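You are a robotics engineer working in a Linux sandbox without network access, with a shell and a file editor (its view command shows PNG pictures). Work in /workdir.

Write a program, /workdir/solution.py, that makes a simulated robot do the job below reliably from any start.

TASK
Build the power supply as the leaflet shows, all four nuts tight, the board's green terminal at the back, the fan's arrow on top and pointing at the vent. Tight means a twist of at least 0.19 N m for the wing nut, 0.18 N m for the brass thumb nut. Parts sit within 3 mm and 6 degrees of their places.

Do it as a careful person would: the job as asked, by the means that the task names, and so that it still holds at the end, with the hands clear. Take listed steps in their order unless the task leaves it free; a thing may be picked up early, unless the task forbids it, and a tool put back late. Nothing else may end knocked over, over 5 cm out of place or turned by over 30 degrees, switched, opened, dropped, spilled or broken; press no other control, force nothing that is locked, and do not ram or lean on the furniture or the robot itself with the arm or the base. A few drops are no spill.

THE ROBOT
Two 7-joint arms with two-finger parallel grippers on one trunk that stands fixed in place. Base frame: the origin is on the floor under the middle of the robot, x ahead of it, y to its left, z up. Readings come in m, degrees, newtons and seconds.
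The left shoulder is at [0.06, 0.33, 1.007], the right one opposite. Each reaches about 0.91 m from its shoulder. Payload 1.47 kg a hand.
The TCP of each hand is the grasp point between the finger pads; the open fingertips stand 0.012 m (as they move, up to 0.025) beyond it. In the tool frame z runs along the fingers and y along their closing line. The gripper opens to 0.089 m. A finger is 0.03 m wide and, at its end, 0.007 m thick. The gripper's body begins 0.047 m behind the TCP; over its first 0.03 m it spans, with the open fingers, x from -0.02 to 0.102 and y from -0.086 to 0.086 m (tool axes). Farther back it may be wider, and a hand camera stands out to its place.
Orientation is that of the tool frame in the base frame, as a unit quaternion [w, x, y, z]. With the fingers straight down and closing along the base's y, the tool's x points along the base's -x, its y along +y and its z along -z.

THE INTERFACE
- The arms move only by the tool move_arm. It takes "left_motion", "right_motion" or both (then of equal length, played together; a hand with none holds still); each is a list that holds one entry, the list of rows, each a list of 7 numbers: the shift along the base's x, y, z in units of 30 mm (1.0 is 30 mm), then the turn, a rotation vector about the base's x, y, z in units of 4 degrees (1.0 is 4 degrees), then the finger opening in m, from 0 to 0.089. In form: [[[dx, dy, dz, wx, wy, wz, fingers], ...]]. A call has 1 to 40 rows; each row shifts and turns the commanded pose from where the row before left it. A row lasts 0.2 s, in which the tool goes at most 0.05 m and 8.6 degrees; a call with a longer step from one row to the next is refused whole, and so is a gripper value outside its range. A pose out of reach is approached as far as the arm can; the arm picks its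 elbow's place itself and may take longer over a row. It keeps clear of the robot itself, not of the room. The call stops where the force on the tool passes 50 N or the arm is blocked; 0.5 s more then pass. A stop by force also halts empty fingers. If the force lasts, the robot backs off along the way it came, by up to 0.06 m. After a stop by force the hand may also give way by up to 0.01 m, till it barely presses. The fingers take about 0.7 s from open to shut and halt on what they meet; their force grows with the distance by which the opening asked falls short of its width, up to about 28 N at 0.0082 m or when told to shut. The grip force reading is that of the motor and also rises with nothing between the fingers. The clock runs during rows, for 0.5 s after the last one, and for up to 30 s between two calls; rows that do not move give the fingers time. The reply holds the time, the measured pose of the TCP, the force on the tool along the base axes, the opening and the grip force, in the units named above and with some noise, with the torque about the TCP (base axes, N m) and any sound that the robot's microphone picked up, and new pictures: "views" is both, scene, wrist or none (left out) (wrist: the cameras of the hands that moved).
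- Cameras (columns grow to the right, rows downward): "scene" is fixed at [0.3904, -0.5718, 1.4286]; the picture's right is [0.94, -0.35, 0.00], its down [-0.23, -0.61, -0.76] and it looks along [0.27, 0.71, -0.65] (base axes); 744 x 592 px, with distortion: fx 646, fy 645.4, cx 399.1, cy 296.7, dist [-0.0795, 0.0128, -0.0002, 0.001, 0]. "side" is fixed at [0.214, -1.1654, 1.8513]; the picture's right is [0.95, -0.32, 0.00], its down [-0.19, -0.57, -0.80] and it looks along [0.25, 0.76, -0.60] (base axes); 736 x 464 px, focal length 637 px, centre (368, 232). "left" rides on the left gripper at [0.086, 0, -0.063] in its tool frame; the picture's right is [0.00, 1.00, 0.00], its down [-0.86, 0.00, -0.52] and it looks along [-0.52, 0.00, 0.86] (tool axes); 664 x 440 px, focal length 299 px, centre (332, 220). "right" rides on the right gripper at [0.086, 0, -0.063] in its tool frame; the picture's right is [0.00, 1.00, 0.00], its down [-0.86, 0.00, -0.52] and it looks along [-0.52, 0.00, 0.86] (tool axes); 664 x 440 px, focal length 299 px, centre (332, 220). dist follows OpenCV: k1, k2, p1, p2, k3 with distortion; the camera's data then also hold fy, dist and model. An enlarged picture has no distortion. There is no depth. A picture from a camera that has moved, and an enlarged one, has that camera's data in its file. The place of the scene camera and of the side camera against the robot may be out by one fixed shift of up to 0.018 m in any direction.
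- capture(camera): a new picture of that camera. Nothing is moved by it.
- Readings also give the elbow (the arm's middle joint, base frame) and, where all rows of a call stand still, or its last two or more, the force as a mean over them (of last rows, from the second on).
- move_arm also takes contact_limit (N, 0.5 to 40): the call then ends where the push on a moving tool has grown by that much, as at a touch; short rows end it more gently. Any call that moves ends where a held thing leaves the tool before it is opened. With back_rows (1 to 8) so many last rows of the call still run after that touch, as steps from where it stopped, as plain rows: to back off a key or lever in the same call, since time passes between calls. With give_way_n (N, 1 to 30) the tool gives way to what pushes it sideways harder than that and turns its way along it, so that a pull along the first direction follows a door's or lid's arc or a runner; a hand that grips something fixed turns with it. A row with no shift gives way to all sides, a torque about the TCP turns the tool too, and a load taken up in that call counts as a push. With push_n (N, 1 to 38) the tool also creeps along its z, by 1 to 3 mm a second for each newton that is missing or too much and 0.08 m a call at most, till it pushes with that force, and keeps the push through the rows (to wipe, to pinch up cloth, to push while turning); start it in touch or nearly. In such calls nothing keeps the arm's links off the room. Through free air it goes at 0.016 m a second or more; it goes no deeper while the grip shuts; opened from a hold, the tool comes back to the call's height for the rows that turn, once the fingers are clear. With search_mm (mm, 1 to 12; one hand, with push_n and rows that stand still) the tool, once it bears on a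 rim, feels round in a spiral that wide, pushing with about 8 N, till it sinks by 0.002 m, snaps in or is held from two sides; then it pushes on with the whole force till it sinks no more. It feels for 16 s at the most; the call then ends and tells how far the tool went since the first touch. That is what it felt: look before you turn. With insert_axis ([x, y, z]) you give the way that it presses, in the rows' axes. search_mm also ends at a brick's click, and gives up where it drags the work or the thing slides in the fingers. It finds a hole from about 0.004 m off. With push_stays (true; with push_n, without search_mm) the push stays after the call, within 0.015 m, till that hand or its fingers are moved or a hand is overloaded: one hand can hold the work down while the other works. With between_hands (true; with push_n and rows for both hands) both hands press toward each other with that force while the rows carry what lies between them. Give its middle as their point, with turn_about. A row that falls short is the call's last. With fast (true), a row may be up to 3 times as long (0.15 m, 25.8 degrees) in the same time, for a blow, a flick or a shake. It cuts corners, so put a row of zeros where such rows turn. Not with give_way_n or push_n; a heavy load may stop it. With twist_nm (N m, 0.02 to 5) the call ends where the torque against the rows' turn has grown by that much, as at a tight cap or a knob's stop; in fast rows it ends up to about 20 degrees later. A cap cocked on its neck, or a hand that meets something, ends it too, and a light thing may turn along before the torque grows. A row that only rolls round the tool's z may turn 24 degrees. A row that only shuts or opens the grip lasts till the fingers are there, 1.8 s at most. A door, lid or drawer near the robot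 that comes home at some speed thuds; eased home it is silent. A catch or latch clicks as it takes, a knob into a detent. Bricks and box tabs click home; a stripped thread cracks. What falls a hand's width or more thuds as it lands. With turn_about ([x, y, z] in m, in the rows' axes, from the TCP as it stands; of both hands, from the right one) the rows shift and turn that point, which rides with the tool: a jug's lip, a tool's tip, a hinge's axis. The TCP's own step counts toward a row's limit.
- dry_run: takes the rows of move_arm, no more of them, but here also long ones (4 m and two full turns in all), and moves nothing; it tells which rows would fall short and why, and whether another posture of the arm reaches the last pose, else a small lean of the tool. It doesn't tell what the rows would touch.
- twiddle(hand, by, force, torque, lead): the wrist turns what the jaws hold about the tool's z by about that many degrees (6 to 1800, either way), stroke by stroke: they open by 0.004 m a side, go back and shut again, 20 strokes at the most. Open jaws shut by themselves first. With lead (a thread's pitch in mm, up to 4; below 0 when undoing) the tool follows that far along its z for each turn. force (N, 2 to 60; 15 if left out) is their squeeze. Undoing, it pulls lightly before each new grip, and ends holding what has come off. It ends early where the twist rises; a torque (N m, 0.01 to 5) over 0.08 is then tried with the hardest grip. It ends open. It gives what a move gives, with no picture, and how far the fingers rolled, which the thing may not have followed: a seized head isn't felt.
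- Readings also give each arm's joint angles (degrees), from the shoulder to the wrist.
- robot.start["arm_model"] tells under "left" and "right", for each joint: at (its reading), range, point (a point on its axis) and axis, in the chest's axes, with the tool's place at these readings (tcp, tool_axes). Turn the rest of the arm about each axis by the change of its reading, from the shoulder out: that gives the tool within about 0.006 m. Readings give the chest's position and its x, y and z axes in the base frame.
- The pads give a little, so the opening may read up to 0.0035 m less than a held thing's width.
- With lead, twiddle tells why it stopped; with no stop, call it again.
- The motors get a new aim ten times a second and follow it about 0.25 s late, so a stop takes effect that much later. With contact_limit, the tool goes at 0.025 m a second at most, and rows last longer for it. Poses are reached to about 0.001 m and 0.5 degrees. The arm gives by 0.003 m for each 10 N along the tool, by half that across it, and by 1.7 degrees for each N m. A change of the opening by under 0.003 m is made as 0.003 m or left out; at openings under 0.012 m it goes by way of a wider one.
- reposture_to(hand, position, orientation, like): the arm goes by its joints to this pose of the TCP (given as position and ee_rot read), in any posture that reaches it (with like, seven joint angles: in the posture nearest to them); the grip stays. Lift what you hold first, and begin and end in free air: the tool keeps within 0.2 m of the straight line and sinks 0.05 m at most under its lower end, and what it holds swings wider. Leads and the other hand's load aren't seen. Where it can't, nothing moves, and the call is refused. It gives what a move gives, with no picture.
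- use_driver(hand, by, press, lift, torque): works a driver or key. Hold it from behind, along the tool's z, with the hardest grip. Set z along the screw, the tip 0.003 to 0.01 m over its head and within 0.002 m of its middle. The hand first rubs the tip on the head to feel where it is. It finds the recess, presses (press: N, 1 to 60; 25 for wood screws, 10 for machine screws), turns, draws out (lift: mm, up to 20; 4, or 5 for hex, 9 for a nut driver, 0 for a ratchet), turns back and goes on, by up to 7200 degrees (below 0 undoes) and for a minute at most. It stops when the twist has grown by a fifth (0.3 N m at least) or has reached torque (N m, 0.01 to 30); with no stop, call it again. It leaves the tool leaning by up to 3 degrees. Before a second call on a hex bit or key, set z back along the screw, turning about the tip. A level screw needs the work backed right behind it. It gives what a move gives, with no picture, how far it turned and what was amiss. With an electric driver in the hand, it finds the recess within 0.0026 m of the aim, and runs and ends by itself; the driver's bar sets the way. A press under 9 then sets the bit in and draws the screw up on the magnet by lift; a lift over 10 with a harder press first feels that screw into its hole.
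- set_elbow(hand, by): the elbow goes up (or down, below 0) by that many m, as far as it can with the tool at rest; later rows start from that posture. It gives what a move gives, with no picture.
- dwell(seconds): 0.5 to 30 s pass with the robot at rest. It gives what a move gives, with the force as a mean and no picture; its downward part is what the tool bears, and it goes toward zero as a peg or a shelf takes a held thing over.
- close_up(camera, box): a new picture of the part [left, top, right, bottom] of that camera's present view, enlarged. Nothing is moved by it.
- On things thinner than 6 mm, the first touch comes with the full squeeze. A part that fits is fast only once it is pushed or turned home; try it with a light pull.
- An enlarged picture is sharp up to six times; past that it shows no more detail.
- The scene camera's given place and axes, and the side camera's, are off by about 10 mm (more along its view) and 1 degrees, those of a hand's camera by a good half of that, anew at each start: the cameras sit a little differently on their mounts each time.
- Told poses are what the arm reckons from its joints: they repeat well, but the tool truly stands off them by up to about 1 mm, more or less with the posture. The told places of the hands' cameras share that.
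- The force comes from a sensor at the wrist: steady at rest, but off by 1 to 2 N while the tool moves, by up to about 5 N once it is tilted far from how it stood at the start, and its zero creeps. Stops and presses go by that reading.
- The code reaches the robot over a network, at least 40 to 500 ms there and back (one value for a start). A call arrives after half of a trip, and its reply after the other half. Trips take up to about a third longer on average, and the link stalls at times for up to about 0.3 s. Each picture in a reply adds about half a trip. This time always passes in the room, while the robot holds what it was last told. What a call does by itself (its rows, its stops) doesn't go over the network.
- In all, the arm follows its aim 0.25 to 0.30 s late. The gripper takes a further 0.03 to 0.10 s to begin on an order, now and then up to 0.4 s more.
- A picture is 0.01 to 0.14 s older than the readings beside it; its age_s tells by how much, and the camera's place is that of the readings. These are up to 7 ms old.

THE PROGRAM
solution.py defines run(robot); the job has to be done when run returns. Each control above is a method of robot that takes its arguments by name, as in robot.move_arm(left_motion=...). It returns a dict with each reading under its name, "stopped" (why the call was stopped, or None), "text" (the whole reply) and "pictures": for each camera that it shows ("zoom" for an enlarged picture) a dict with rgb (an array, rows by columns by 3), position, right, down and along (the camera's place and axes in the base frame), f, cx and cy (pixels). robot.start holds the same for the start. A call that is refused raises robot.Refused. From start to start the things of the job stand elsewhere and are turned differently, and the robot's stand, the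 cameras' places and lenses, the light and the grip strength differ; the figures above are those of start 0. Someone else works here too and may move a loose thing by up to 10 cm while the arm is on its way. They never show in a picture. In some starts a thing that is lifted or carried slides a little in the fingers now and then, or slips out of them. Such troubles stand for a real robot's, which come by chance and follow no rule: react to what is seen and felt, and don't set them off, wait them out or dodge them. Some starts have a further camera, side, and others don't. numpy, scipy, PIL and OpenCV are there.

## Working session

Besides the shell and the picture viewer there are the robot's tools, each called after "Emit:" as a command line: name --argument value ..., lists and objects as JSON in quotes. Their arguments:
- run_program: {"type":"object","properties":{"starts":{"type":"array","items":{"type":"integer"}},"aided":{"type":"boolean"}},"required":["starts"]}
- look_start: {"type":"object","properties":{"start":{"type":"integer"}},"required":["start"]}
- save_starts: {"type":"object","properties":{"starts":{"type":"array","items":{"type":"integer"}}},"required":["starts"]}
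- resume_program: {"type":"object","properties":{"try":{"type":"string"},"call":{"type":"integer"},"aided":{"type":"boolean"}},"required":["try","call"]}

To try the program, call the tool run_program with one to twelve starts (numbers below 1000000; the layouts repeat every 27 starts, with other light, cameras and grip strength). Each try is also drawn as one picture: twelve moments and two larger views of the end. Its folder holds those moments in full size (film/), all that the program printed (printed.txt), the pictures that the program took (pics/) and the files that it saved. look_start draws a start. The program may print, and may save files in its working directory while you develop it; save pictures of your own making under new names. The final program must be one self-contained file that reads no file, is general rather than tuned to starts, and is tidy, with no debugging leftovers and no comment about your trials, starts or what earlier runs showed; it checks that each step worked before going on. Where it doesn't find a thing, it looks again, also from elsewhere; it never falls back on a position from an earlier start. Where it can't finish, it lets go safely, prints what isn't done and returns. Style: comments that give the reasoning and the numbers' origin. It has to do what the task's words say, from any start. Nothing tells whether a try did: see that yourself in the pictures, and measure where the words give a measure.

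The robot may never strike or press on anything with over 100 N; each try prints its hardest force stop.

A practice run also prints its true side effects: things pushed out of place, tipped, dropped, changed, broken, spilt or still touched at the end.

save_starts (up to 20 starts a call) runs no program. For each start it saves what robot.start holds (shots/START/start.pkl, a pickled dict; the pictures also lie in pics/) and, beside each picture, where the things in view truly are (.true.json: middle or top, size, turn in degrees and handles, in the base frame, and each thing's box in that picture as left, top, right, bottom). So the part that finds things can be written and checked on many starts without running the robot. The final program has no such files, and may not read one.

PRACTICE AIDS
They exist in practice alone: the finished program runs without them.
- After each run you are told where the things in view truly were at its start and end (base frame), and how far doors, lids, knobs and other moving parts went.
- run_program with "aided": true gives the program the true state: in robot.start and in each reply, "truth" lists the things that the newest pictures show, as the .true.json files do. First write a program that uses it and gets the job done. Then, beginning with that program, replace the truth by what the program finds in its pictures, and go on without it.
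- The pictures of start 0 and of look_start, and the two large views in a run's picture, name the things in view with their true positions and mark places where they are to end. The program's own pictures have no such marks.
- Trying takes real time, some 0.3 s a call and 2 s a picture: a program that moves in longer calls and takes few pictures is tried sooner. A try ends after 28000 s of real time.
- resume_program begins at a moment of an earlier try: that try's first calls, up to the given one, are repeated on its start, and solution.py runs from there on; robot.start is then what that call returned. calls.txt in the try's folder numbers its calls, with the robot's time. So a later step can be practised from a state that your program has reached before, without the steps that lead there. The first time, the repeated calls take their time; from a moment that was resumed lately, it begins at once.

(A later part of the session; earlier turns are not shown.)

Emit:
run_program --starts '[245,246,247,248,249,250,253,255,256,259,263,268]' --aided true

```text
start 245: the program ran to its end; ended at 1631 s after 1003 calls; force stops 0; side effects: none; picture: runs/021_start245/film.png
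truly, at the start (base frame, m): rubber pad middle [0.507, 0.207, 0.764], turned -87.0 degrees; ring transformer middle [0.589, 0.41, 0.765], turned 27.0 degrees; steel clamp disc middle [0.597, 0.212, 0.764], turned -87.0 degrees; rubber pad middle [0.501, 0.306, 0.764], turned -87.0 degrees; ring transformer middle [0.728, 0.208, 0.768], turned -118.0 degrees; steel clamp disc middle [0.591, 0.312, 0.764], turned -87.0 degrees; nylon spacer middle [0.664, -0.293, 0.759], turned 33.0 degrees; nylon spacer middle [0.452, -0.363, 0.747], turned 146.0 degrees; nylon spacer middle [0.768, -0.32, 0.759], turned -146.0 degrees; nylon spacer middle [0.541, -0.178, 0.759], turned 135.0 degrees; rectifier board middle [0.677, -0.214, 0.78], turned -87.0 degrees; cooling fan middle [0.708, -0.344, 0.782], turned 158.0 degrees; wing nut middle [0.519, 0.136, 0.759], turned 130.0 degrees; wing nut middle [0.453, 0.115, 0.759], turned -106.0 degrees; brass thumb nut middle [0.439, -0.049, 0.747], turned 51.0 degrees; brass thumb nut middle [0.516, -0.123, 0.759], turned -136.0 degrees
truly, at the end (base frame, m): rubber pad middle [0.643, 0.101, 0.761], turned -101.0 degrees; ring transformer middle [0.648, 0.023, 0.779], turned -104.0 degrees; steel clamp disc middle [0.643, 0.1, 0.796], turned -68.0 degrees; rubber pad middle [0.648, 0.022, 0.761], turned 179.0 degrees; ring transformer middle [0.643, 0.1, 0.779], turned -168.0 degrees; steel clamp disc middle [0.648, 0.023, 0.796], turned -128.0 degrees; nylon spacer middle [0.7, -0.081, 0.767], turned 118.0 degrees; nylon spacer middle [0.607, -0.086, 0.767], turned -122.0 degrees; nylon spacer middle [0.697, -0.028, 0.767], turned -148.0 degrees; nylon spacer middle [0.605, -0.034, 0.767], turned -141.0 degrees; rectifier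 board middle [0.652, -0.057, 0.79], turned -87.0 degrees; cooling fan middle [0.656, -0.127, 0.79], turned -87.0 degrees; wing nut middle [0.643, 0.1, 0.806], turned 166.0 degrees; wing nut middle [0.647, 0.022, 0.806], turned 147.0 degrees; brass thumb nut middle [0.605, -0.034, 0.783], turned 23.0 degrees; brass thumb nut middle [0.7, -0.081, 0.783], turned -107.0 degrees
A setback: the fingers missed the spacer.
A setback: the spacer is not where it was.
The power supply is built.

start 246: the program ran to its end; ended at 2587 s after 1270 calls; force stops 0; side effects: none; picture: runs/021_start246/film.png
truly, at the start (base frame, m): rubber pad middle [0.586, 0.326, 0.764], turned -90.0 degrees; ring transformer middle [0.806, 0.313, 0.768], turned -46.0 degrees; steel clamp disc middle [0.676, 0.325, 0.764], turned -90.0 degrees; rubber pad middle [0.586, 0.426, 0.764], turned -90.0 degrees; ring transformer middle [0.795, 0.52, 0.765], turned -93.0 degrees; steel clamp disc middle [0.676, 0.425, 0.764], turned -90.0 degrees; nylon spacer middle [0.567, 0.212, 0.759], turned 127.0 degrees; nylon spacer middle [0.554, -0.062, 0.759], turned 48.0 degrees; nylon spacer middle [0.519, -0.069, 0.759], turned 9.0 degrees; nylon spacer middle [0.502, -0.134, 0.747], turned -177.0 degrees; rectifier board middle [0.729, -0.105, 0.78], turned -90.0 degrees; cooling fan middle [0.867, -0.195, 0.75], turned -101.0 degrees; wing nut middle [0.503, 0.193, 0.749], turned -176.0 degrees; wing nut middle [0.602, 0.168, 0.759], turned 83.0 degrees; brass thumb nut middle [0.539, 0.087, 0.759], turned 126.0 degrees; brass thumb nut middle [0.601, 0.067, 0.759], turned 8.0 degrees
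truly, at the end (base frame, m): rubber pad middle [0.714, 0.211, 0.761], turned -131.0 degrees; ring transformer middle [0.714, 0.212, 0.779], turned -86.0 degrees; steel clamp disc middle [0.715, 0.212, 0.796], turned -108.0 degrees; rubber pad middle [0.713, 0.133, 0.761], turned -168.0 degrees; ring transformer middle [0.713, 0.133, 0.779], turned 151.0 degrees; steel clamp disc middle [0.714, 0.134, 0.796], turned -117.0 degrees; nylon spacer middle [0.758, 0.027, 0.767], turned 164.0 degrees; nylon spacer middle [0.667, 0.081, 0.767], turned 58.0 degrees; nylon spacer middle [0.759, 0.078, 0.767], turned 52.0 degrees; nylon spacer middle [0.666, 0.028, 0.767], turned -45.0 degrees; rectifier board middle [0.713, 0.054, 0.79], turned -91.0 degrees; cooling fan middle [0.712, -0.016, 0.79], turned -91.0 degrees; wing nut middle [0.713, 0.134, 0.806], turned 161.0 degrees; wing nut middle [0.715, 0.212, 0.806], turned 177.0 degrees; brass thumb nut middle [0.667, 0.08, 0.783], turned 147.0 degrees; brass thumb nut middle [0.758, 0.027, 0.783], turned -20.0 degrees
A setback: there is no way to take the wing nut.
A setback: there is no way to take the fan.
The power supply is built.

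start 247: the program ran to its end; ended at 1876 s after 1131 calls; force stops 0; side effects: none; picture: runs/021_start247/film.png
truly, at the start (base frame, m): rubber pad middle [0.574, 0.34, 0.764], turned -85.0 degrees; ring transformer middle [0.805, 0.397, 0.768], turned 173.0 degrees; steel clamp disc middle [0.664, 0.347, 0.764], turned -85.0 degrees; rubber pad middle [0.566, 0.44, 0.764], turned -85.0 degrees; ring transformer middle [0.675, 0.551, 0.764], turned 65.0 degrees; steel clamp disc middle [0.656, 0.447, 0.764], turned -85.0 degrees; nylon spacer middle [0.56, 0.217, 0.759], turned 112.0 degrees; nylon spacer middle [0.627, 0.055, 0.759], turned 4.0 degrees; nylon spacer middle [0.828, 0.089, 0.759], turned -144.0 degrees; nylon spacer middle [0.643, -0.185, 0.759], turned 129.0 degrees; rectifier board middle [0.753, -0.077, 0.78], turned -85.0 degrees; cooling fan middle [0.821, -0.191, 0.782], turned 29.0 degrees; wing nut middle [0.51, 0.202, 0.749], turned 55.0 degrees; wing nut middle [0.606, 0.184, 0.759], turned -31.0 degrees; brass thumb nut middle [0.546, 0.107, 0.759], turned -68.0 degrees; brass thumb nut middle [0.56, -0.056, 0.759], turned 42.0 degrees
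truly, at the end (base frame, m): rubber pad middle [0.712, 0.237, 0.761], turned -133.0 degrees; ring transformer middle [0.712, 0.237, 0.779], turned 114.0 degrees; steel clamp disc middle [0.712, 0.237, 0.796], turned -81.0 degrees; rubber pad middle [0.718, 0.159, 0.761], turned -171.0 degrees; ring transformer middle [0.717, 0.159, 0.779], turned -66.0 degrees; steel clamp disc middle [0.717, 0.16, 0.796], turned -91.0 degrees; nylon spacer middle [0.767, 0.109, 0.767], turned 94.0 degrees; nylon spacer middle [0.771, 0.057, 0.767], turned -28.0 degrees; nylon spacer middle [0.679, 0.05, 0.767], turned -158.0 degrees; rectifier board middle [0.724, 0.079, 0.79], turned -86.0 degrees; cooling fan middle [0.728, 0.01, 0.79], turned -86.0 degrees; wing nut middle [0.711, 0.237, 0.806], turned 12.0 degrees; wing nut middle [0.717, 0.16, 0.806], turned -17.0 degrees; brass thumb nut middle [0.771, 0.057, 0.783], turned -79.0 degrees; brass thumb nut middle [0.675, 0.102, 0.783], turned 70.0 degrees
A setback: the wing nut slipped out of the fingers.
A setback: the wing nut is not where it was.
The power supply is built.

start 248: the program ran to its end; ended at 2333 s after 1112 calls; force stops 0; side effects: none; picture: runs/021_start248/film.png
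truly, at the start (base frame, m): rubber pad middle [0.592, 0.33, 0.764], turned -86.0 degrees; ring transformer middle [0.754, 0.362, 0.768], turned 91.0 degrees; steel clamp disc middle [0.681, 0.336, 0.764], turned -86.0 degrees; rubber pad middle [0.585, 0.43, 0.764], turned -86.0 degrees; ring transformer middle [0.806, 0.479, 0.768], turned -113.0 degrees; steel clamp disc middle [0.674, 0.436, 0.764], turned -86.0 degrees; nylon spacer middle [0.613, -0.271, 0.759], turned -86.0 degrees; nylon spacer middle [0.568, -0.133, 0.759], turned 139.0 degrees; nylon spacer middle [0.834, -0.193, 0.759], turned -106.0 degrees; nylon spacer middle [0.658, -0.09, 0.759], turned 68.0 degrees; rectifier board middle [0.766, -0.089, 0.78], turned -86.0 degrees; cooling fan middle [0.764, -0.24, 0.782], turned 69.0 degrees; wing nut middle [0.519, 0.281, 0.749], turned 80.0 degrees; wing nut middle [0.522, 0.143, 0.748], turned 48.0 degrees; brass thumb nut middle [0.543, 0.094, 0.759], turned -50.0 degrees; brass thumb nut middle [0.544, 0.027, 0.759], turned -169.0 degrees
truly, at the end (base frame, m): rubber pad middle [0.729, 0.224, 0.761], turned -136.0 degrees; ring transformer middle [0.729, 0.224, 0.779], turned 19.0 degrees; steel clamp disc middle [0.729, 0.224, 0.796], turned -117.0 degrees; rubber pad middle [0.733, 0.147, 0.761], turned -68.0 degrees; ring transformer middle [0.734, 0.146, 0.779], turned 172.0 degrees; steel clamp disc middle [0.734, 0.147, 0.796], turned -151.0 degrees; nylon spacer middle [0.695, 0.039, 0.767], turned 13.0 degrees; nylon spacer middle [0.787, 0.044, 0.767], turned 55.0 degrees; rectifier board middle [0.738, 0.066, 0.79], turned -86.0 degrees; cooling fan middle [0.743, -0.003, 0.79], turned -86.0 degrees; wing nut middle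 [0.734, 0.147, 0.806], turned -179.0 degrees; wing nut middle [0.729, 0.225, 0.806], turned -155.0 degrees; brass thumb nut middle [0.786, 0.044, 0.783], turned -69.0 degrees; brass thumb nut middle [0.691, 0.09, 0.783], turned -172.0 degrees
A setback: the wing nut slipped out of the fingers.
The power supply is built.

start 249: the program ran to its end; ended at 1408 s after 889 calls; force stops 0; side effects: none; picture: runs/021_start249/film.png
truly, at the start (base frame, m): rubber pad middle [0.499, 0.463, 0.764], turned -77.0 degrees; ring transformer middle [0.679, 0.516, 0.768], turned 95.0 degrees; steel clamp disc middle [0.587, 0.482, 0.764], turned -77.0 degrees; rubber pad middle [0.478, 0.56, 0.764], turned -77.0 degrees; ring transformer middle [0.718, 0.636, 0.765], turned -171.0 degrees; steel clamp disc middle [0.566, 0.58, 0.764], turned -77.0 degrees; nylon spacer middle [0.681, -0.098, 0.759], turned 166.0 degrees; nylon spacer middle [0.502, 0.225, 0.759], turned -158.0 degrees; nylon spacer middle [0.504, 0.051, 0.746], turned -79.0 degrees; nylon spacer middle [0.667, -0.035, 0.759], turned -50.0 degrees; rectifier board middle [0.734, 0.074, 0.78], turned -77.0 degrees; cooling fan middle [0.789, 0.004, 0.782], turned 153.0 degrees; wing nut middle [0.459, 0.367, 0.759], turned 21.0 degrees; wing nut middle [0.493, 0.3, 0.759], turned -67.0 degrees; brass thumb nut middle [0.574, 0.2, 0.759], turned -145.0 degrees; brass thumb nut middle [0.575, 0.11, 0.759], turned -173.0 degrees
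truly, at the end (base frame, m): rubber pad middle [0.651, 0.379, 0.761], turned -175.0 degrees; ring transformer middle [0.651, 0.38, 0.779], turned 47.0 degrees; steel clamp disc middle [0.651, 0.38, 0.796], turned -88.0 degrees; rubber pad middle [0.668, 0.303, 0.761], turned 177.0 degrees; ring transformer middle [0.667, 0.304, 0.779], turned 124.0 degrees; steel clamp disc middle [0.668, 0.303, 0.796], turned -105.0 degrees; nylon spacer middle [0.645, 0.19, 0.767], turned 159.0 degrees; nylon spacer middle [0.735, 0.209, 0.767], turned -175.0 degrees; nylon spacer middle [0.724, 0.26, 0.767], turned -5.0 degrees; nylon spacer middle [0.634, 0.241, 0.767], turned -168.0 degrees; rectifier board middle [0.685, 0.225, 0.79], turned -78.0 degrees; cooling fan middle [0.699, 0.157, 0.79], turned -78.0 degrees; wing nut middle [0.668, 0.303, 0.806], turned -177.0 degrees; wing nut middle [0.651, 0.379, 0.806], turned -141.0 degrees; brass thumb nut middle [0.735, 0.209, 0.783], turned -154.0 degrees; brass thumb nut middle [0.634, 0.24, 0.783], turned -132.0 degrees
The power supply is built.

start 250: the program ran to its end; ended at 2185 s after 1149 calls; force stops 0; side effects: none; picture: runs/021_start250/film.png
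truly, at the start (base frame, m): rubber pad middle [0.447, 0.467, 0.764], turned -75.0 degrees; ring transformer middle [0.626, 0.514, 0.768], turned -75.0 degrees; steel clamp disc middle [0.534, 0.49, 0.764], turned -75.0 degrees; rubber pad middle [0.422, 0.564, 0.764], turned -75.0 degrees; ring transformer middle [0.501, 0.67, 0.768], turned 75.0 degrees; steel clamp disc middle [0.509, 0.587, 0.764], turned -75.0 degrees; nylon spacer middle [0.796, 0.126, 0.746], turned 113.0 degrees; nylon spacer middle [0.723, -0.104, 0.747], turned 0.0 degrees; nylon spacer middle [0.548, -0.04, 0.759], turned 169.0 degrees; nylon spacer middle [0.621, 0.06, 0.759], turned -155.0 degrees; rectifier board middle [0.695, 0.087, 0.78], turned -75.0 degrees; cooling fan middle [0.754, 0.022, 0.782], turned 162.0 degrees; wing nut middle [0.431, 0.379, 0.759], turned -71.0 degrees; wing nut middle [0.487, 0.293, 0.759], turned 3.0 degrees; brass thumb nut middle [0.431, 0.198, 0.752], turned -75.0 degrees; brass thumb nut middle [0.512, 0.121, 0.759], turned 108.0 degrees
truly, at the end (base frame, m): rubber pad middle [0.603, 0.389, 0.761], turned -95.0 degrees; ring transformer middle [0.603, 0.389, 0.779], turned -125.0 degrees; steel clamp disc middle [0.603, 0.389, 0.796], turned -113.0 degrees; rubber pad middle [0.622, 0.313, 0.761], turned 165.0 degrees; ring transformer middle [0.622, 0.313, 0.779], turned -23.0 degrees; steel clamp disc middle [0.622, 0.314, 0.796], turned -130.0 degrees; nylon spacer middle [0.679, 0.272, 0.767], turned -165.0 degrees; nylon spacer middle [0.603, 0.2, 0.767], turned -86.0 degrees; nylon spacer middle [0.59, 0.25, 0.767], turned 52.0 degrees; nylon spacer middle [0.692, 0.222, 0.767], turned 153.0 degrees; rectifier board middle [0.641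, 0.236, 0.79], turned -76.0 degrees; cooling fan middle [0.659, 0.168, 0.79], turned -76.0 degrees; wing nut middle [0.622, 0.313, 0.806], turned 28.0 degrees; wing nut middle [0.603, 0.389, 0.806], turned 172.0 degrees; brass thumb nut middle [0.59, 0.25, 0.783], turned -132.0 degrees; brass thumb nut middle [0.692, 0.222, 0.783], turned -176.0 degrees
A setback: the spacer is not where it was.
A setback: the spacer slipped out of the fingers.
A setback: the wing nut slipped out of the fingers.
The power supply is built.

start 253: the program ran to its end; ended at 1616 s after 891 calls; force stops 0; side effects: none; picture: runs/021_start253/film.png
truly, at the start (base frame, m): rubber pad middle [0.496, 0.296, 0.764], turned -87.0 degrees; ring transformer middle [0.58, 0.498, 0.765], turned -97.0 degrees; steel clamp disc middle [0.586, 0.301, 0.764], turned -87.0 degrees; rubber pad middle [0.49, 0.395, 0.764], turned -87.0 degrees; ring transformer middle [0.495, 0.498, 0.764], turned 104.0 degrees; steel clamp disc middle [0.58, 0.401, 0.764], turned -87.0 degrees; nylon spacer middle [0.691, -0.224, 0.759], turned 1.0 degrees; nylon spacer middle [0.563, -0.103, 0.759], turned -65.0 degrees; nylon spacer middle [0.507, -0.085, 0.759], turned -49.0 degrees; nylon spacer middle [0.502, -0.24, 0.759], turned -114.0 degrees; rectifier board middle [0.667, -0.125, 0.78], turned -87.0 degrees; cooling fan middle [0.652, -0.358, 0.75], turned 104.0 degrees; wing nut middle [0.432, 0.223, 0.759], turned 39.0 degrees; wing nut middle [0.425, 0.12, 0.747], turned 96.0 degrees; brass thumb nut middle [0.434, 0.012, 0.751], turned -66.0 degrees; brass thumb nut middle [0.493, -0.007, 0.759], turned -46.0 degrees
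truly, at the end (base frame, m): rubber pad middle [0.634, 0.189, 0.761], turned -161.0 degrees; ring transformer middle [0.634, 0.189, 0.779], turned 109.0 degrees; steel clamp disc middle [0.634, 0.188, 0.796], turned -103.0 degrees; rubber pad middle [0.639, 0.111, 0.761], turned -122.0 degrees; ring transformer middle [0.638, 0.111, 0.779], turned -40.0 degrees; steel clamp disc middle [0.639, 0.111, 0.796], turned -129.0 degrees; nylon spacer middle [0.687, 0.059, 0.767], turned 75.0 degrees; nylon spacer middle [0.69, 0.008, 0.767], turned -20.0 degrees; nylon spacer middle [0.595, 0.054, 0.767], turned -16.0 degrees; nylon spacer middle [0.598, 0.003, 0.767], turned -76.0 degrees; rectifier board middle [0.643, 0.031, 0.79], turned -87.0 degrees; cooling fan middle [0.646, -0.038, 0.79], turned -87.0 degrees; wing nut middle [0.638, 0.111, 0.806], turned 162.0 degrees; wing nut middle [0.634, 0.189, 0.806], turned 24.0 degrees; brass thumb nut middle [0.595, 0.054, 0.783], turned -75.0 degrees; brass thumb nut middle [0.69, 0.008, 0.783], turned -13.0 degrees
The power supply is built.

start 255: the program ran to its end; ended at 1725 s after 886 calls; force stops 0; side effects: none; picture: runs/021_start255/film.png
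truly, at the start (base frame, m): rubber pad middle [0.473, 0.384, 0.764], turned -84.0 degrees; ring transformer middle [0.657, 0.403, 0.768], turned -84.0 degrees; steel clamp disc middle [0.563, 0.393, 0.764], turned -84.0 degrees; rubber pad middle [0.463, 0.483, 0.764], turned -84.0 degrees; ring transformer middle [0.643, 0.522, 0.768], turned 72.0 degrees; steel clamp disc middle [0.553, 0.492, 0.764], turned -84.0 degrees; nylon spacer middle [0.729, 0.166, 0.759], turned 102.0 degrees; nylon spacer middle [0.58, -0.194, 0.759], turned 172.0 degrees; nylon spacer middle [0.463, -0.098, 0.759], turned 100.0 degrees; nylon spacer middle [0.512, -0.261, 0.747], turned 167.0 degrees; rectifier board middle [0.662, -0.029, 0.78], turned -84.0 degrees; cooling fan middle [0.736, -0.108, 0.782], turned 176.0 degrees; wing nut middle [0.398, 0.314, 0.747], turned -115.0 degrees; wing nut middle [0.458, 0.249, 0.759], turned -21.0 degrees; brass thumb nut middle [0.446, 0.136, 0.759], turned -14.0 degrees; brass thumb nut middle [0.494, 0.098, 0.759], turned 6.0 degrees
truly, at the end (base frame, m): rubber pad middle [0.614, 0.283, 0.761], turned -167.0 degrees; ring transformer middle [0.615, 0.282, 0.779], turned -146.0 degrees; steel clamp disc middle [0.615, 0.283, 0.796], turned -84.0 degrees; rubber pad middle [0.622, 0.205, 0.761], turned 156.0 degrees; ring transformer middle [0.622, 0.206, 0.779], turned -20.0 degrees; steel clamp disc middle [0.622, 0.205, 0.796], turned -121.0 degrees; nylon spacer middle [0.582, 0.147, 0.767], turned 159.0 degrees; nylon spacer middle [0.673, 0.157, 0.767], turned -162.0 degrees; nylon spacer middle [0.679, 0.105, 0.767], turned 33.0 degrees; nylon spacer middle [0.587, 0.096, 0.767], turned -68.0 degrees; rectifier board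 middle [0.631, 0.126, 0.79], turned -84.0 degrees; cooling fan middle [0.637, 0.056, 0.79], turned -84.0 degrees; wing nut middle [0.622, 0.206, 0.806], turned 167.0 degrees; wing nut middle [0.614, 0.283, 0.806], turned -175.0 degrees; brass thumb nut middle [0.582, 0.147, 0.783], turned -19.0 degrees; brass thumb nut middle [0.679, 0.105, 0.783], turned 1.0 degrees
The power supply is built.

start 256: the program ran to its end; ended at 1790 s after 949 calls; force stops 0; side effects: none; picture: runs/021_start256/film.png
truly, at the start (base frame, m): rubber pad middle [0.529, 0.444, 0.764], turned -75.0 degrees; ring transformer middle [0.708, 0.491, 0.768], turned -75.0 degrees; steel clamp disc middle [0.616, 0.467, 0.764], turned -75.0 degrees; rubber pad middle [0.503, 0.541, 0.764], turned -75.0 degrees; ring transformer middle [0.672, 0.612, 0.768], turned 67.0 degrees; steel clamp disc middle [0.591, 0.563, 0.764], turned -75.0 degrees; nylon spacer middle [0.702, -0.177, 0.746], turned 7.0 degrees; nylon spacer middle [0.543, 0.148, 0.759], turned -173.0 degrees; nylon spacer middle [0.82, -0.124, 0.747], turned -133.0 degrees; nylon spacer middle [0.504, 0.208, 0.747], turned -71.0 degrees; rectifier board middle [0.778, 0.065, 0.78], turned -75.0 degrees; cooling fan middle [0.872, -0.027, 0.782], turned -162.0 degrees; wing nut middle [0.493, 0.344, 0.759], turned -161.0 degrees; wing nut middle [0.559, 0.287, 0.761], turned 15.0 degrees; brass thumb nut middle [0.603, 0.132, 0.759], turned 154.0 degrees; brass thumb nut middle [0.654, 0.071, 0.759], turned -167.0 degrees
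truly, at the end (base frame, m): rubber pad middle [0.684, 0.365, 0.761], turned -100.0 degrees; ring transformer middle [0.685, 0.366, 0.779], turned -133.0 degrees; steel clamp disc middle [0.685, 0.366, 0.796], turned 157.0 degrees; rubber pad middle [0.704, 0.29, 0.761], turned 173.0 degrees; ring transformer middle [0.704, 0.29, 0.779], turned 22.0 degrees; steel clamp disc middle [0.703, 0.29, 0.796], turned -151.0 degrees; nylon spacer middle [0.685, 0.176, 0.767], turned -90.0 degrees; nylon spacer middle [0.775, 0.199, 0.767], turned -138.0 degrees; nylon spacer middle [0.762, 0.249, 0.767], turned -79.0 degrees; nylon spacer middle [0.672, 0.227, 0.767], turned 49.0 degrees; rectifier board middle [0.724, 0.213, 0.79], turned -76.0 degrees; cooling fan middle [0.741, 0.145, 0.79], turned -76.0 degrees; wing nut middle [0.703, 0.29, 0.806], turned -169.0 degrees; wing nut middle [0.684, 0.366, 0.806], turned 5.0 degrees; brass thumb nut middle [0.774, 0.199, 0.783], turned -178.0 degrees; brass thumb nut middle [0.672, 0.226, 0.783], turned -169.0 degrees
A setback: the fingers missed the steel disc.
The power supply is built.

start 259: the program ran to its end; ended at 1848 s after 971 calls; force stops 0; side effects: none; picture: runs/021_start259/film.png
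truly, at the start (base frame, m): rubber pad middle [0.476, 0.367, 0.764], turned -83.0 degrees; ring transformer middle [0.696, 0.411, 0.768], turned -23.0 degrees; steel clamp disc middle [0.565, 0.379, 0.764], turned -83.0 degrees; rubber pad middle [0.463, 0.466, 0.764], turned -83.0 degrees; ring transformer middle [0.667, 0.569, 0.768], turned -106.0 degrees; steel clamp disc middle [0.552, 0.478, 0.764], turned -83.0 degrees; nylon spacer middle [0.674, -0.144, 0.759], turned -66.0 degrees; nylon spacer middle [0.589, -0.187, 0.759], turned 155.0 degrees; nylon spacer middle [0.789, -0.082, 0.746], turned -72.0 degrees; nylon spacer middle [0.645, -0.16, 0.759], turned -22.0 degrees; rectifier board middle [0.676, -0.04, 0.78], turned -83.0 degrees; cooling fan middle [0.735, -0.16, 0.782], turned 74.0 degrees; wing nut middle [0.412, 0.251, 0.75], turned -158.0 degrees; wing nut middle [0.445, 0.218, 0.759], turned -178.0 degrees; brass thumb nut middle [0.442, 0.106, 0.759], turned -89.0 degrees; brass thumb nut middle [0.486, 0.026, 0.759], turned -7.0 degrees
truly, at the end (base frame, m): rubber pad middle [0.621, 0.27, 0.761], turned -154.0 degrees; ring transformer middle [0.621, 0.269, 0.779], turned -87.0 degrees; steel clamp disc middle [0.621, 0.269, 0.796], turned -73.0 degrees; rubber pad middle [0.63, 0.191, 0.761], turned 166.0 degrees; ring transformer middle [0.63, 0.191, 0.779], turned 179.0 degrees; steel clamp disc middle [0.63, 0.192, 0.796], turned -123.0 degrees; nylon spacer middle [0.689, 0.092, 0.767], turned -101.0 degrees; nylon spacer middle [0.598, 0.082, 0.767], turned -103.0 degrees; nylon spacer middle [0.591, 0.133, 0.767], turned -147.0 degrees; nylon spacer middle [0.683, 0.144, 0.767], turned 14.0 degrees; rectifier board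 middle [0.64, 0.114, 0.79], turned -83.0 degrees; cooling fan middle [0.648, 0.043, 0.79], turned -83.0 degrees; wing nut middle [0.621, 0.27, 0.806], turned 132.0 degrees; wing nut middle [0.63, 0.192, 0.806], turned -13.0 degrees; brass thumb nut middle [0.591, 0.133, 0.783], turned -106.0 degrees; brass thumb nut middle [0.689, 0.093, 0.783], turned 16.0 degrees
A setback: the spacer is not where it was.
A setback: the wing nut slipped out of the fingers.
The power supply is built.

start 263: the program ran to its end; ended at 1609 s after 894 calls; force stops 0; side effects: none; picture: runs/021_start263/film.png
truly, at the start (base frame, m): rubber pad middle [0.533, 0.059, 0.764], turned -102.0 degrees; ring transformer middle [0.756, 0.085, 0.768], turned 25.0 degrees; steel clamp disc middle [0.621, 0.04, 0.764], turned -102.0 degrees; rubber pad middle [0.554, 0.157, 0.764], turned -102.0 degrees; ring transformer middle [0.721, 0.225, 0.764], turned -64.0 degrees; steel clamp disc middle [0.642, 0.138, 0.764], turned -102.0 degrees; nylon spacer middle [0.45, -0.124, 0.759], turned -174.0 degrees; nylon spacer middle [0.5, -0.464, 0.759], turned -64.0 degrees; nylon spacer middle [0.372, -0.549, 0.746], turned -15.0 degrees; nylon spacer middle [0.576, -0.459, 0.759], turned 36.0 degrees; rectifier board middle [0.585, -0.392, 0.78], turned -102.0 degrees; cooling fan middle [0.587, -0.53, 0.782], turned -75.0 degrees; wing nut middle [0.435, -0.032, 0.749], turned 25.0 degrees; wing nut middle [0.463, -0.087, 0.759], turned 145.0 degrees; brass thumb nut middle [0.393, -0.209, 0.751], turned 76.0 degrees; brass thumb nut middle [0.393, -0.317, 0.759], turned 179.0 degrees
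truly, at the end (base frame, m): rubber pad middle [0.637, -0.08, 0.761], turned -71.0 degrees; ring transformer middle [0.638, -0.08, 0.779], turned -45.0 degrees; steel clamp disc middle [0.637, -0.08, 0.796], turned -113.0 degrees; rubber pad middle [0.62, -0.157, 0.761], turned -132.0 degrees; ring transformer middle [0.621, -0.156, 0.779], turned 153.0 degrees; steel clamp disc middle [0.62, -0.155, 0.796], turned -123.0 degrees; nylon spacer middle [0.641, -0.269, 0.767], turned -170.0 degrees; nylon spacer middle [0.653, -0.218, 0.767], turned -1.0 degrees; nylon spacer middle [0.552, -0.249, 0.767], turned -24.0 degrees; nylon spacer middle [0.564, -0.198, 0.767], turned 84.0 degrees; rectifier board middle [0.602, -0.234, 0.79], turned -103.0 degrees; cooling fan middle [0.588, -0.302, 0.79], turned -103.0 degrees; wing nut middle [0.62, -0.156, 0.806], turned 147.0 degrees; wing nut middle [0.637, -0.08, 0.806], turned -3.0 degrees; brass thumb nut middle [0.642, -0.27, 0.783], turned 49.0 degrees; brass thumb nut middle [0.563, -0.198, 0.783], turned -124.0 degrees
The power supply is built.

start 268: the program ran to its end; ended at 2752 s after 1468 calls; force stops 0; side effects: none; picture: runs/021_start268/film.png
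truly, at the start (base frame, m): rubber pad middle [0.584, 0.153, 0.764], turned -98.0 degrees; ring transformer middle [0.775, 0.112, 0.768], turned 117.0 degrees; steel clamp disc middle [0.674, 0.14, 0.764], turned -98.0 degrees; rubber pad middle [0.598, 0.252, 0.764], turned -98.0 degrees; ring transformer middle [0.824, 0.207, 0.768], turned 105.0 degrees; steel clamp disc middle [0.688, 0.239, 0.764], turned -98.0 degrees; nylon spacer middle [0.501, -0.089, 0.759], turned 175.0 degrees; nylon spacer middle [0.554, -0.145, 0.759], turned 29.0 degrees; nylon spacer middle [0.595, -0.483, 0.747], turned 37.0 degrees; nylon spacer middle [0.471, -0.361, 0.759], turned 16.0 degrees; rectifier board middle [0.668, -0.293, 0.78], turned -98.0 degrees; cooling fan middle [0.688, -0.377, 0.782], turned 44.0 degrees; wing nut middle [0.516, 0.051, 0.759], turned 84.0 degrees; wing nut middle [0.5, -0.009, 0.758], turned 55.0 degrees; brass thumb nut middle [0.507, -0.133, 0.759], turned -146.0 degrees; brass thumb nut middle [0.493, -0.185, 0.759], turned -112.0 degrees
truly, at the end (base frame, m): rubber pad middle [0.697, 0.02, 0.761], turned -144.0 degrees; ring transformer middle [0.697, 0.02, 0.779], turned 74.0 degrees; steel clamp disc middle [0.746, -0.001, 0.761], turned -107.0 degrees; rubber pad middle [0.686, -0.058, 0.761], turned -138.0 degrees; ring transformer middle [0.685, -0.058, 0.779], turned 54.0 degrees; steel clamp disc middle [0.685, -0.058, 0.796], turned 77.0 degrees; nylon spacer middle [0.717, -0.169, 0.767], turned -160.0 degrees; nylon spacer middle [0.632, -0.104, 0.767], turned 42.0 degrees; nylon spacer middle [0.625, -0.155, 0.767], turned 108.0 degrees; nylon spacer middle [0.723, -0.118, 0.767], turned 84.0 degrees; rectifier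 board middle [0.674, -0.136, 0.79], turned -98.0 degrees; cooling fan middle [0.664, -0.206, 0.79], turned -98.0 degrees; wing nut middle [0.696, 0.02, 0.804], turned -15.0 degrees; wing nut middle [0.685, -0.057, 0.806], turned -32.0 degrees; brass thumb nut middle [0.716, -0.169, 0.783], turned -135.0 degrees; brass thumb nut middle [0.632, -0.104, 0.783], turned -61.0 degrees
A setback: the fingers missed the steel disc.
A setback: the fingers missed the steel disc.
A setback: the fingers missed the steel disc.
A setback: the fingers missed the steel disc.
A setback: the fingers missed the steel disc.
A setback: the fingers missed the steel disc.
A setback: the fingers missed the steel disc.
A setback: the fingers missed the steel disc.
A setback: the fingers missed the steel disc.
A setback: the fingers missed the steel disc.
A setback: the steel disc is not where it was.
A setback: there is no way to take the wing nut.
A setback: there is no way to take the wing nut.
The power supply is built.
```

```bash
cd /workdir && cat dev/l.py && python dev/l.py 021_start268 0-3000 'disc|setback' | cut -c1-220 | head -120
```

```text
import sys,glob,re
run=sorted(glob.glob(f'/workdir/runs/*{sys.argv[1]}'))[-1]
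L=open(run+'/log.txt').read().split('\n')
a,b=(map(int,sys.argv[2].split('-')) if len(sys.argv)>2 else (0,1e9)); pat=sys.argv[3] if len(sys.argv)>3 else '.'
t=0
for l in L:
    m=re.match(r'\[(\d+)s',l); t=int(m.group(1)) if m else t
    if a<=t<=b and re.search(pat,l):
        l=re.sub(r' +',' ',l).replace('[ ','[').replace(' ]',']')
        l=re.sub(r'(?<=[\[ ])(-?\d+\.\d)\d(?=[^\[]*\])',r'\1',l)
        print(l[:170])
[35s c21 p5] examine True steel disc 0.95 140.70 [-215.6 -39. 4.2] tilt 0.78 11 TRUE[0.3 -0.9 -0.1] t0 y-98.0
[35s c22 p6] examine True steel disc 0.78 108.58 [-315.0 -38.9 4.8] tilt 2.66 11 TRUE[0.4 -0.4 -0.8] t0 y-98.0
[123s c64 p33] examine False steel disc 0.12 -21.79 [422.8 -65.8 -7.9] tilt 0.08 11 
[134s c72 p40] examine False steel disc 0.12 -22.23 [420.3 83.8 4.0] tilt 0.14 11 
[154s c80 p45] examine False steel disc 0.00 -13.42 [203.9 61.5 4.0] tilt 0.01 11 
[162s c84 p48] examine False steel disc 0.00 -13.27 [204.2 61.6 4.0] tilt 0.00 11 
[193s c92 p53] examine False steel disc 0.11 -22.80 [422.6 45.4 -7.8] tilt 0.11 11 
[986s c547 p104] plan steel disc left 2.29 final True give 5 grip [48.] [0.7] tilt 15 15 spare 135.45
[993s c551 p104] examine True steel disc 0.86 115.98 [-215.0 -38.8 4.3] tilt 0.42 11 TRUE[-0.5 -0.3 0.] t0 y-98.0
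[993s c551 p105] plan steel disc left 0.96 final True give 5 grip [48.] [0.7] tilt 15 15 spare 136.42
[1002s c556 p105] take steel disc width 48.00 46.40 force [0.4 -0.2 1.3]
[1007s c559 p105] grip steel disc 4 0.84 0.75 [-3.4 0.2 3.3] [0.4 -1.1 0.2]
[1018s c568 p106] seated steel disc 0.67 [-0.1 -0.0 5.7] yaw -95.46 TRUE[2.5 -1. 8.1] t20 y-99.0
[1020s c571 p107] seated steel disc 0.55 [0.9 -0.6 6.5] yaw -105.61 TRUE[2.8 -1.4 7.6] t20 y-99.0
[1023s c574 p108] seated steel disc 0.33 [0.0 -0.2 4.5] yaw -98.72 TRUE[2.9 -1.9 7.7] t20 y-99.0
[1025s c577 p109] seated steel disc 0.24 [0.4 -0.6 6.2] yaw -94.62 TRUE[2.8 -1.6 8.] t20 y-99.0
[1028s c580 p111] examine False steel disc 0.00 -2.68 [-213.6 -81. 14.9] tilt 72.00 0 
[1028s c581 p112] examine False steel disc 0.44 6.49 [-244.1 101.2 2.0] tilt 119.87 0 
[1034s c583 p113] examine False steel disc 0.44 21.20 [-100.3 2.2 45.0] tilt 1.23 0 
[1036s c585 p114] examine False steel disc 0.54 12.87 [-102.7 -14.2 30.9] tilt 0.16 0 
[1038s c587 p115] examine True steel disc 0.83 81.62 [-24.3 -1.1 45.0] tilt 0.63 0 TRUE[14.6 73.1 -1.] t20 y-99.0
[1038s c587 p116] plan steel disc left 1.49 final True give 5 grip [48.] [0.7] tilt 30 30 spare 96.93
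[1040s c589 p116] examine True steel disc 0.58 45.34 [-21.3 2.1 45.1] tilt 1.69 0 TRUE[11.7 76.6 -1.] t20 y-99.0
[1040s c589 p117] plan steel disc left 1.28 final True give 5 grip [48.] [0.7] tilt 28 30 spare 82.58
[1054s c597 p117] take steel disc width 48.00 5.50 force [0.1 -0.2 1.2]
[1060s c602 p118] TROUBLE the fingers missed the steel disc
[1061s c605 p118] seated steel disc 0.54 [0.8 -0.6 6.3] yaw -103.69 TRUE[2.9 -1.9 8.] t20 y-99.0
[1064s c608 p119] seated steel disc 0.32 [-0.0 -0.2 5.7] yaw -94.85 TRUE[2.8 -1.6 7.4] t20 y-99.0
[1066s c611 p120] seated steel disc 0.25 [0.4 -0.4 6.5] yaw -93.08 TRUE[3.1 -0.9 8.1] t20 y-99.0
[1066s c611 p121] plan steel disc right 2.39 final True give 5 grip [48.] [0.7] tilt 14 15 spare 87.11
[1078s c617 p121] examine True steel disc 0.58 34.37 [-26.7 11.3 51.5] tilt 41.93 0 TRUE[2.2 73.3 -7.4] t20 y-99.0
[1078s c617 p122] plan steel disc right 2.76 final True give 5 grip [48.] [0.5] tilt 3 45 spare 27.17
[1092s c625 p122] take steel disc width 48.00 0.00 force [0.5 -0.7 -1.2]
[1098s c630 p123] TROUBLE the fingers missed the steel disc
[1098s c631 p123] seated steel disc 0.76 [0.1 0.0 2.5] yaw -99.75 TRUE[3.1 -0.9 8.1] t20 y-99.0
[1103s c636 p124] seated steel disc 0.46 [0.5 -0.4 6.3] yaw -108.99 TRUE[3.8 -0.5 7.9] t20 y-99.0
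[1106s c639 p126] seated steel disc 0.23 [0.3 0.0 2.8] yaw -98.80 TRUE[4.4 -1.2 7.3] t20 y-99.0
[1108s c642 p127] seated steel disc 0.23 [0.4 -0.5 6.3] yaw -100.54 TRUE[4.8 -0.4 8.6] t20 y-99.0
[1108s c642 p128] plan steel disc right 3.89 final True give 5 grip [48.] [0.5] tilt 4 45 spare 34.47
[1114s c646 p128] examine False steel disc 0.55 19.25 [-35.8 15.9 52.0] tilt 61.21 0 
[1120s c650 p129] examine True steel disc 0.56 43.56 [-20.0 -3.5 45.0] tilt 0.31 0 TRUE[19.3 78.2 -0.5] t20 y-99.0
[1120s c650 p130] plan steel disc right 2.35 final True give 5 grip [48.] [0.7] tilt 15 15 spare 100.23
[1126s c654 p130] examine False steel disc 0.57 29.08 [-26.3 10.6 53.4] tilt 125.24 0 
[1131s c658 p131] examine True steel disc 0.93 42.26 [-21.8 -0.7 47.7] tilt 178.98 0 TRUE[16.4 76.8 -3.2] t20 y-99.0
[1131s c658 p132] plan steel disc right 1.79 final True give 5 grip [48.] [0.7] tilt 16 15 spare 87.23
[1134s c660 p132] examine True steel disc 0.59 39.34 [-20.9 12.1 54.3] tilt 55.34 0 TRUE[3.7 79.5 -9.8] t20 y-99.0
[1134s c660 p133] plan steel disc right 7.02 final True give 5 grip [48.] [0.5] tilt -6 45 spare 13.53
[1140s c664 p133] examine False steel disc 0.46 8.62 [-5.9 -10.9 48.9] tilt 34.03 0 
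[1147s c668 p134] examine True steel disc 0.59 49.29 [-22.4 -3.3 45.0] tilt 0.09 0 TRUE[18.8 75.9 -0.5] t20 y-99.0
[1147s c668 p135] plan steel disc right 2.35 final True give 5 grip [48.] [0.7] tilt 15 15 spare 98.82
[1162s c675 p135] take steel disc width 48.00 5.50 force [1.8 -2.7 -1.1]
[1168s c680 p136] TROUBLE the fingers missed the steel disc
[1172s c685 p136] seated steel disc 0.48 [-1.1 0.6 -0.2] yaw -97.65 TRUE[3. -0.6 8.1] t20 y-99.0
[1172s c685 p137] CHECKPOINT 685 steel disc
[1172s c685 p137] plan steel disc right 2.29 final True give 5 grip [48.] [0.7] tilt 15 15 spare 98.82
[1178s c689 p137] examine False steel disc 0.50 31.27 [-24.2 3.5 44.9] tilt 0.46 0 
[1184s c693 p138] examine True steel disc 0.75 79.11 [-19.3 -2.5 45.0] tilt 0.79 0 TRUE[16.8 79. -0.9] t20 y-99.0
[1184s c693 p139] plan steel disc right 1.45 final True give 5 grip [48.] [0.7] tilt 30 30 spare 141.78
[1186s c695 p139] examine True steel disc 0.60 49.65 [-20.7 2.4 45.0] tilt 0.70 0 TRUE[11.6 78.2 -0.9] t20 y-99.0
[1186s c695 p140] plan steel disc right 1.24 final True give 5 grip [48.] [0.7] tilt 30 30 spare 140.53
[1197s c700 p140] take steel disc width 48.00 5.50 force [1.5 1.8 -0.9]
[1203s c705 p141] TROUBLE the fingers missed the steel disc
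[1203s c706 p141] seated steel disc 0.22 [0.0 0.0 5.0] yaw -97.00 TRUE[13.8 76.6 8.1] t20 y-99.0
[1204s c709 p142] seated steel disc 0.30 [0.1 -0.2 6.0] yaw -103.51 TRUE[14.1 76.6 8.2] t20 y-99.0
[1207s c712 p143] seated steel disc 0.12 [-0.0 0.0 4.3] yaw -88.70 TRUE[14.5 76.3 8.] t20 y-99.0
[1209s c715 p144] seated steel disc 0.26 [-0.0 0.1 2.3] yaw -96.44 TRUE[14.3 76.7 8.4] t20 y-99.0
[1209s c715 p145] plan steel disc right 2.29 final True give 5 grip [48.] [0.7] tilt 16 15 spare 96.22
[1216s c719 p145] examine False steel disc 0.54 18.82 [-27.6 11.5 52.6] tilt 138.04 0 
[1222s c723 p146] examine True steel disc 0.61 53.45 [-23.4 -1.9 45.0] tilt 0.65 0 TRUE[16. 75. -0.7] t20 y-99.0
[1222s c723 p147] plan steel disc right 1.73 final True give 5 grip [48.] [0.7] tilt 15 15 spare 90.96
[1224s c725 p147] examine True steel disc 0.70 42.08 [-21.5 12.8 51.9] tilt 143.20 0 TRUE[1.7 78.9 -7.6] t20 y-99.0
[1224s c725 p148] plan steel disc right 2.66 final True give 5 grip [48.] [0.5] tilt 8 45 spare 53.68
[1227s c727 p148] examine True steel disc 0.62 41.14 [-27.5 16.5 50.9] tilt 47.76 0 TRUE[-2.8 73.4 -6.6] t20 y-99.0
[1227s c727 p149] plan steel disc right 14.17 final False give 5 grip [47.9] [0.6] tilt 5 5 spare 41.88
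[1242s c735 p149] take steel disc width 47.96 0.00 force [0.4 -0.3 -1.]
[1248s c740 p150] TROUBLE the fingers missed the steel disc
[1248s c740 p150] plan steel disc right 15.67 final False give 5 grip [48.] [0.1] tilt 3 3 spare 28.75
[1254s c742 p150] examine False steel disc 0.83 17.33 [-30.5 20.9 53.2] tilt 116.23 0 
[1261s c746 p151] examine True steel disc 0.65 52.79 [-19.6 -4.9 48.1] tilt 146.93 0 TRUE[19.6 78.3 -3.8] t20 y-99.0
[1261s c746 p152] plan steel disc left 3.23 final True give 5 grip [48.] [0.7] tilt 48 15 spare 108.58
[1274s c752 p152] examine True steel disc 0.93 68.06 [-22.5 0.9 44.4] tilt 3.63 0 TRUE[13.3 76.2 -0.] t20 y-99.0
[1274s c752 p153] plan steel disc right 2.36 final True give 5 grip [48.] [0.7] tilt 16 15 spare 94.21
[1286s c758 p153] examine False steel disc 0.56 25.94 [-26.4 11.7 52.3] tilt 42.73 0 
[1292s c762 p154] examine True steel disc 0.92 44.53 [-21.9 -0.8 47.5] tilt 1.98 0 TRUE[15.1 76.5 -3.2] t20 y-99.0
[1292s c762 p155] plan steel disc right 1.78 final True give 5 grip [48.] [0.7] tilt 16 15 spare 81.60
[1294s c764 p155] examine True steel disc 0.60 36.57 [-21.4 12.0 53.6] tilt 55.15 0 TRUE[2.5 78.9 -9.3] t20 y-99.0
[1294s c764 p156] plan steel disc right 15.35 final False give 5 grip [48.] [0.4] tilt -5 -5 spare 16.03
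[1310s c772 p156] take steel disc width 48.00 0.00 force [0.4 -0.7 -0.1]
[1316s c777 p157] TROUBLE the fingers missed the steel disc
[1316s c777 p157] plan steel disc right 16.32 final False give 5 grip [47.9] [0.7] tilt 15 15 spare 87.12
[1321s c779 p157] examine True steel disc 0.65 46.17 [-22.1 13.6 51.8] tilt 42.24 0 TRUE[0.8 78.3 -7.5] t20 y-99.0
[1321s c779 p158] plan steel disc right 3.30 final True give 5 grip [48.] [0.5] tilt 4 45 spare 17.99
[1334s c787 p158] take steel disc width 48.00 0.00 force [0.1 -0.3 -1.]
[1340s c792 p159] TROUBLE the fingers missed the steel disc
[1340s c793 p159] seated steel disc 0.27 [0.1 -0.2 -0.2] yaw -104.58 TRUE[14.3 76.7 8.4] t20 y-99.0
[1346s c798 p160] seated steel disc 0.51 [0.1 -0.1 7.7] yaw -89.06 TRUE[14.2 76.3 8.4] t20 y-99.0
[1348s c801 p161] seated steel disc 0.18 [0.0 0.1 2.6] yaw -92.84 TRUE[14.3 76.1 8.1] t20 y-99.0
[1350s c804 p162] seated steel disc 0.23 [-0.1 0.1 2.1] yaw -97.54 TRUE[14.3 76.6 8.5] t20 y-99.0
[1350s c804 p163] plan steel disc right 4.01 final True give 5 grip [48.] [0.5] tilt 4 45 spare 25.52
[1357s c808 p163] examine True steel disc 0.68 41.54 [-30.9 19. 51.4] tilt 119.46 0 TRUE[-5.7 70.4 -7.] t20 y-99.0
[1357s c808 p164] plan steel disc right 16.17 final False give 5 grip [47.9] [0.7] tilt 15 15 spare 82.14
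[1371s c815 p164] take steel disc width 47.93 0.00 force [0.5 -0.6 -0.7]
[1377s c820 p165] TROUBLE the fingers missed the steel disc
[1377s c820 p165] plan steel disc right 18.45 final False give 5 grip [47.9] [0.7] tilt 5 5 spare 38.29
[1381s c822 p165] examine False steel disc 0.49 13.14 [-24.5 11.8 41.5] tilt 158.26 0 
[1387s c826 p166] examine True steel disc 0.58 46.98 [-22.7 -3.4 44.9] tilt 0.35 0 TRUE[17.6 75.4 -0.5] t20 y-99.0
[1387s c826 p167] plan steel disc right 3.64 final True give 5 grip [48.] [0.5] tilt 45 45 spare 164.82
[1394s c830 p167] examine True steel disc 0.79 43.49 [-22.1 0.5 44.3] tilt 176.50 0 TRUE[13.8 76.5 0.1] t20 y-99.0
[1394s c830 p168] plan steel disc right 2.48 final True give 5 grip [48.] [0.5] tilt 48 45 spare 168.91
[1405s c836 p168] take steel disc width 48.00 5.50 force [-0.3 -1.8 2.6]
[1411s c841 p169] TROUBLE the fingers missed the steel disc
[1411s c842 p169] seated steel disc 0.53 [0.5 -0.0 5.3] yaw -93.97 TRUE[14.3 76.6 8.5] t20 y-99.0
[1419s c847 p170] seated steel disc 0.23 [0.1 -0.2 5.4] yaw -94.79 TRUE[14.1 76.6 8.4] t20 y-99.0
[1421s c850 p171] seated steel disc 0.19 [-0.1 -0.1 2.5] yaw -94.52 TRUE[14.3 76.7 8.1] t20 y-99.0
[1424s c853 p172] seated steel disc 0.22 [-0.0 0.1 2.8] yaw -102.14 TRUE[14.5 76.7 8.4] t20 y-99.0
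[1424s c853 p173] plan steel disc right 4.17 final True give 5 grip [48.] [3.] tilt 24 22 spare 127.40
[1430s c857 p173] examine False steel disc 0.56 23.41 [-26.2 8.2 54.0] tilt 47.35 0 
[1436s c861 p174] examine True steel disc 0.75 69.34 [-18.6 -2.7 46.7] tilt 151.84 0 TRUE[17.7 79.6 -2.4] t20 y-99.0
[1436s c861 p175] plan steel disc right 2.78 final True give 5 grip [48.] [0.5] tilt 27 0 spare 157.76
[1443s c865 p175] examine True steel disc 0.67 49.64 [-26.6 0.1 48.7] tilt 147.26 0 TRUE[13.7 72. -4.4] t20 y-99.0
```

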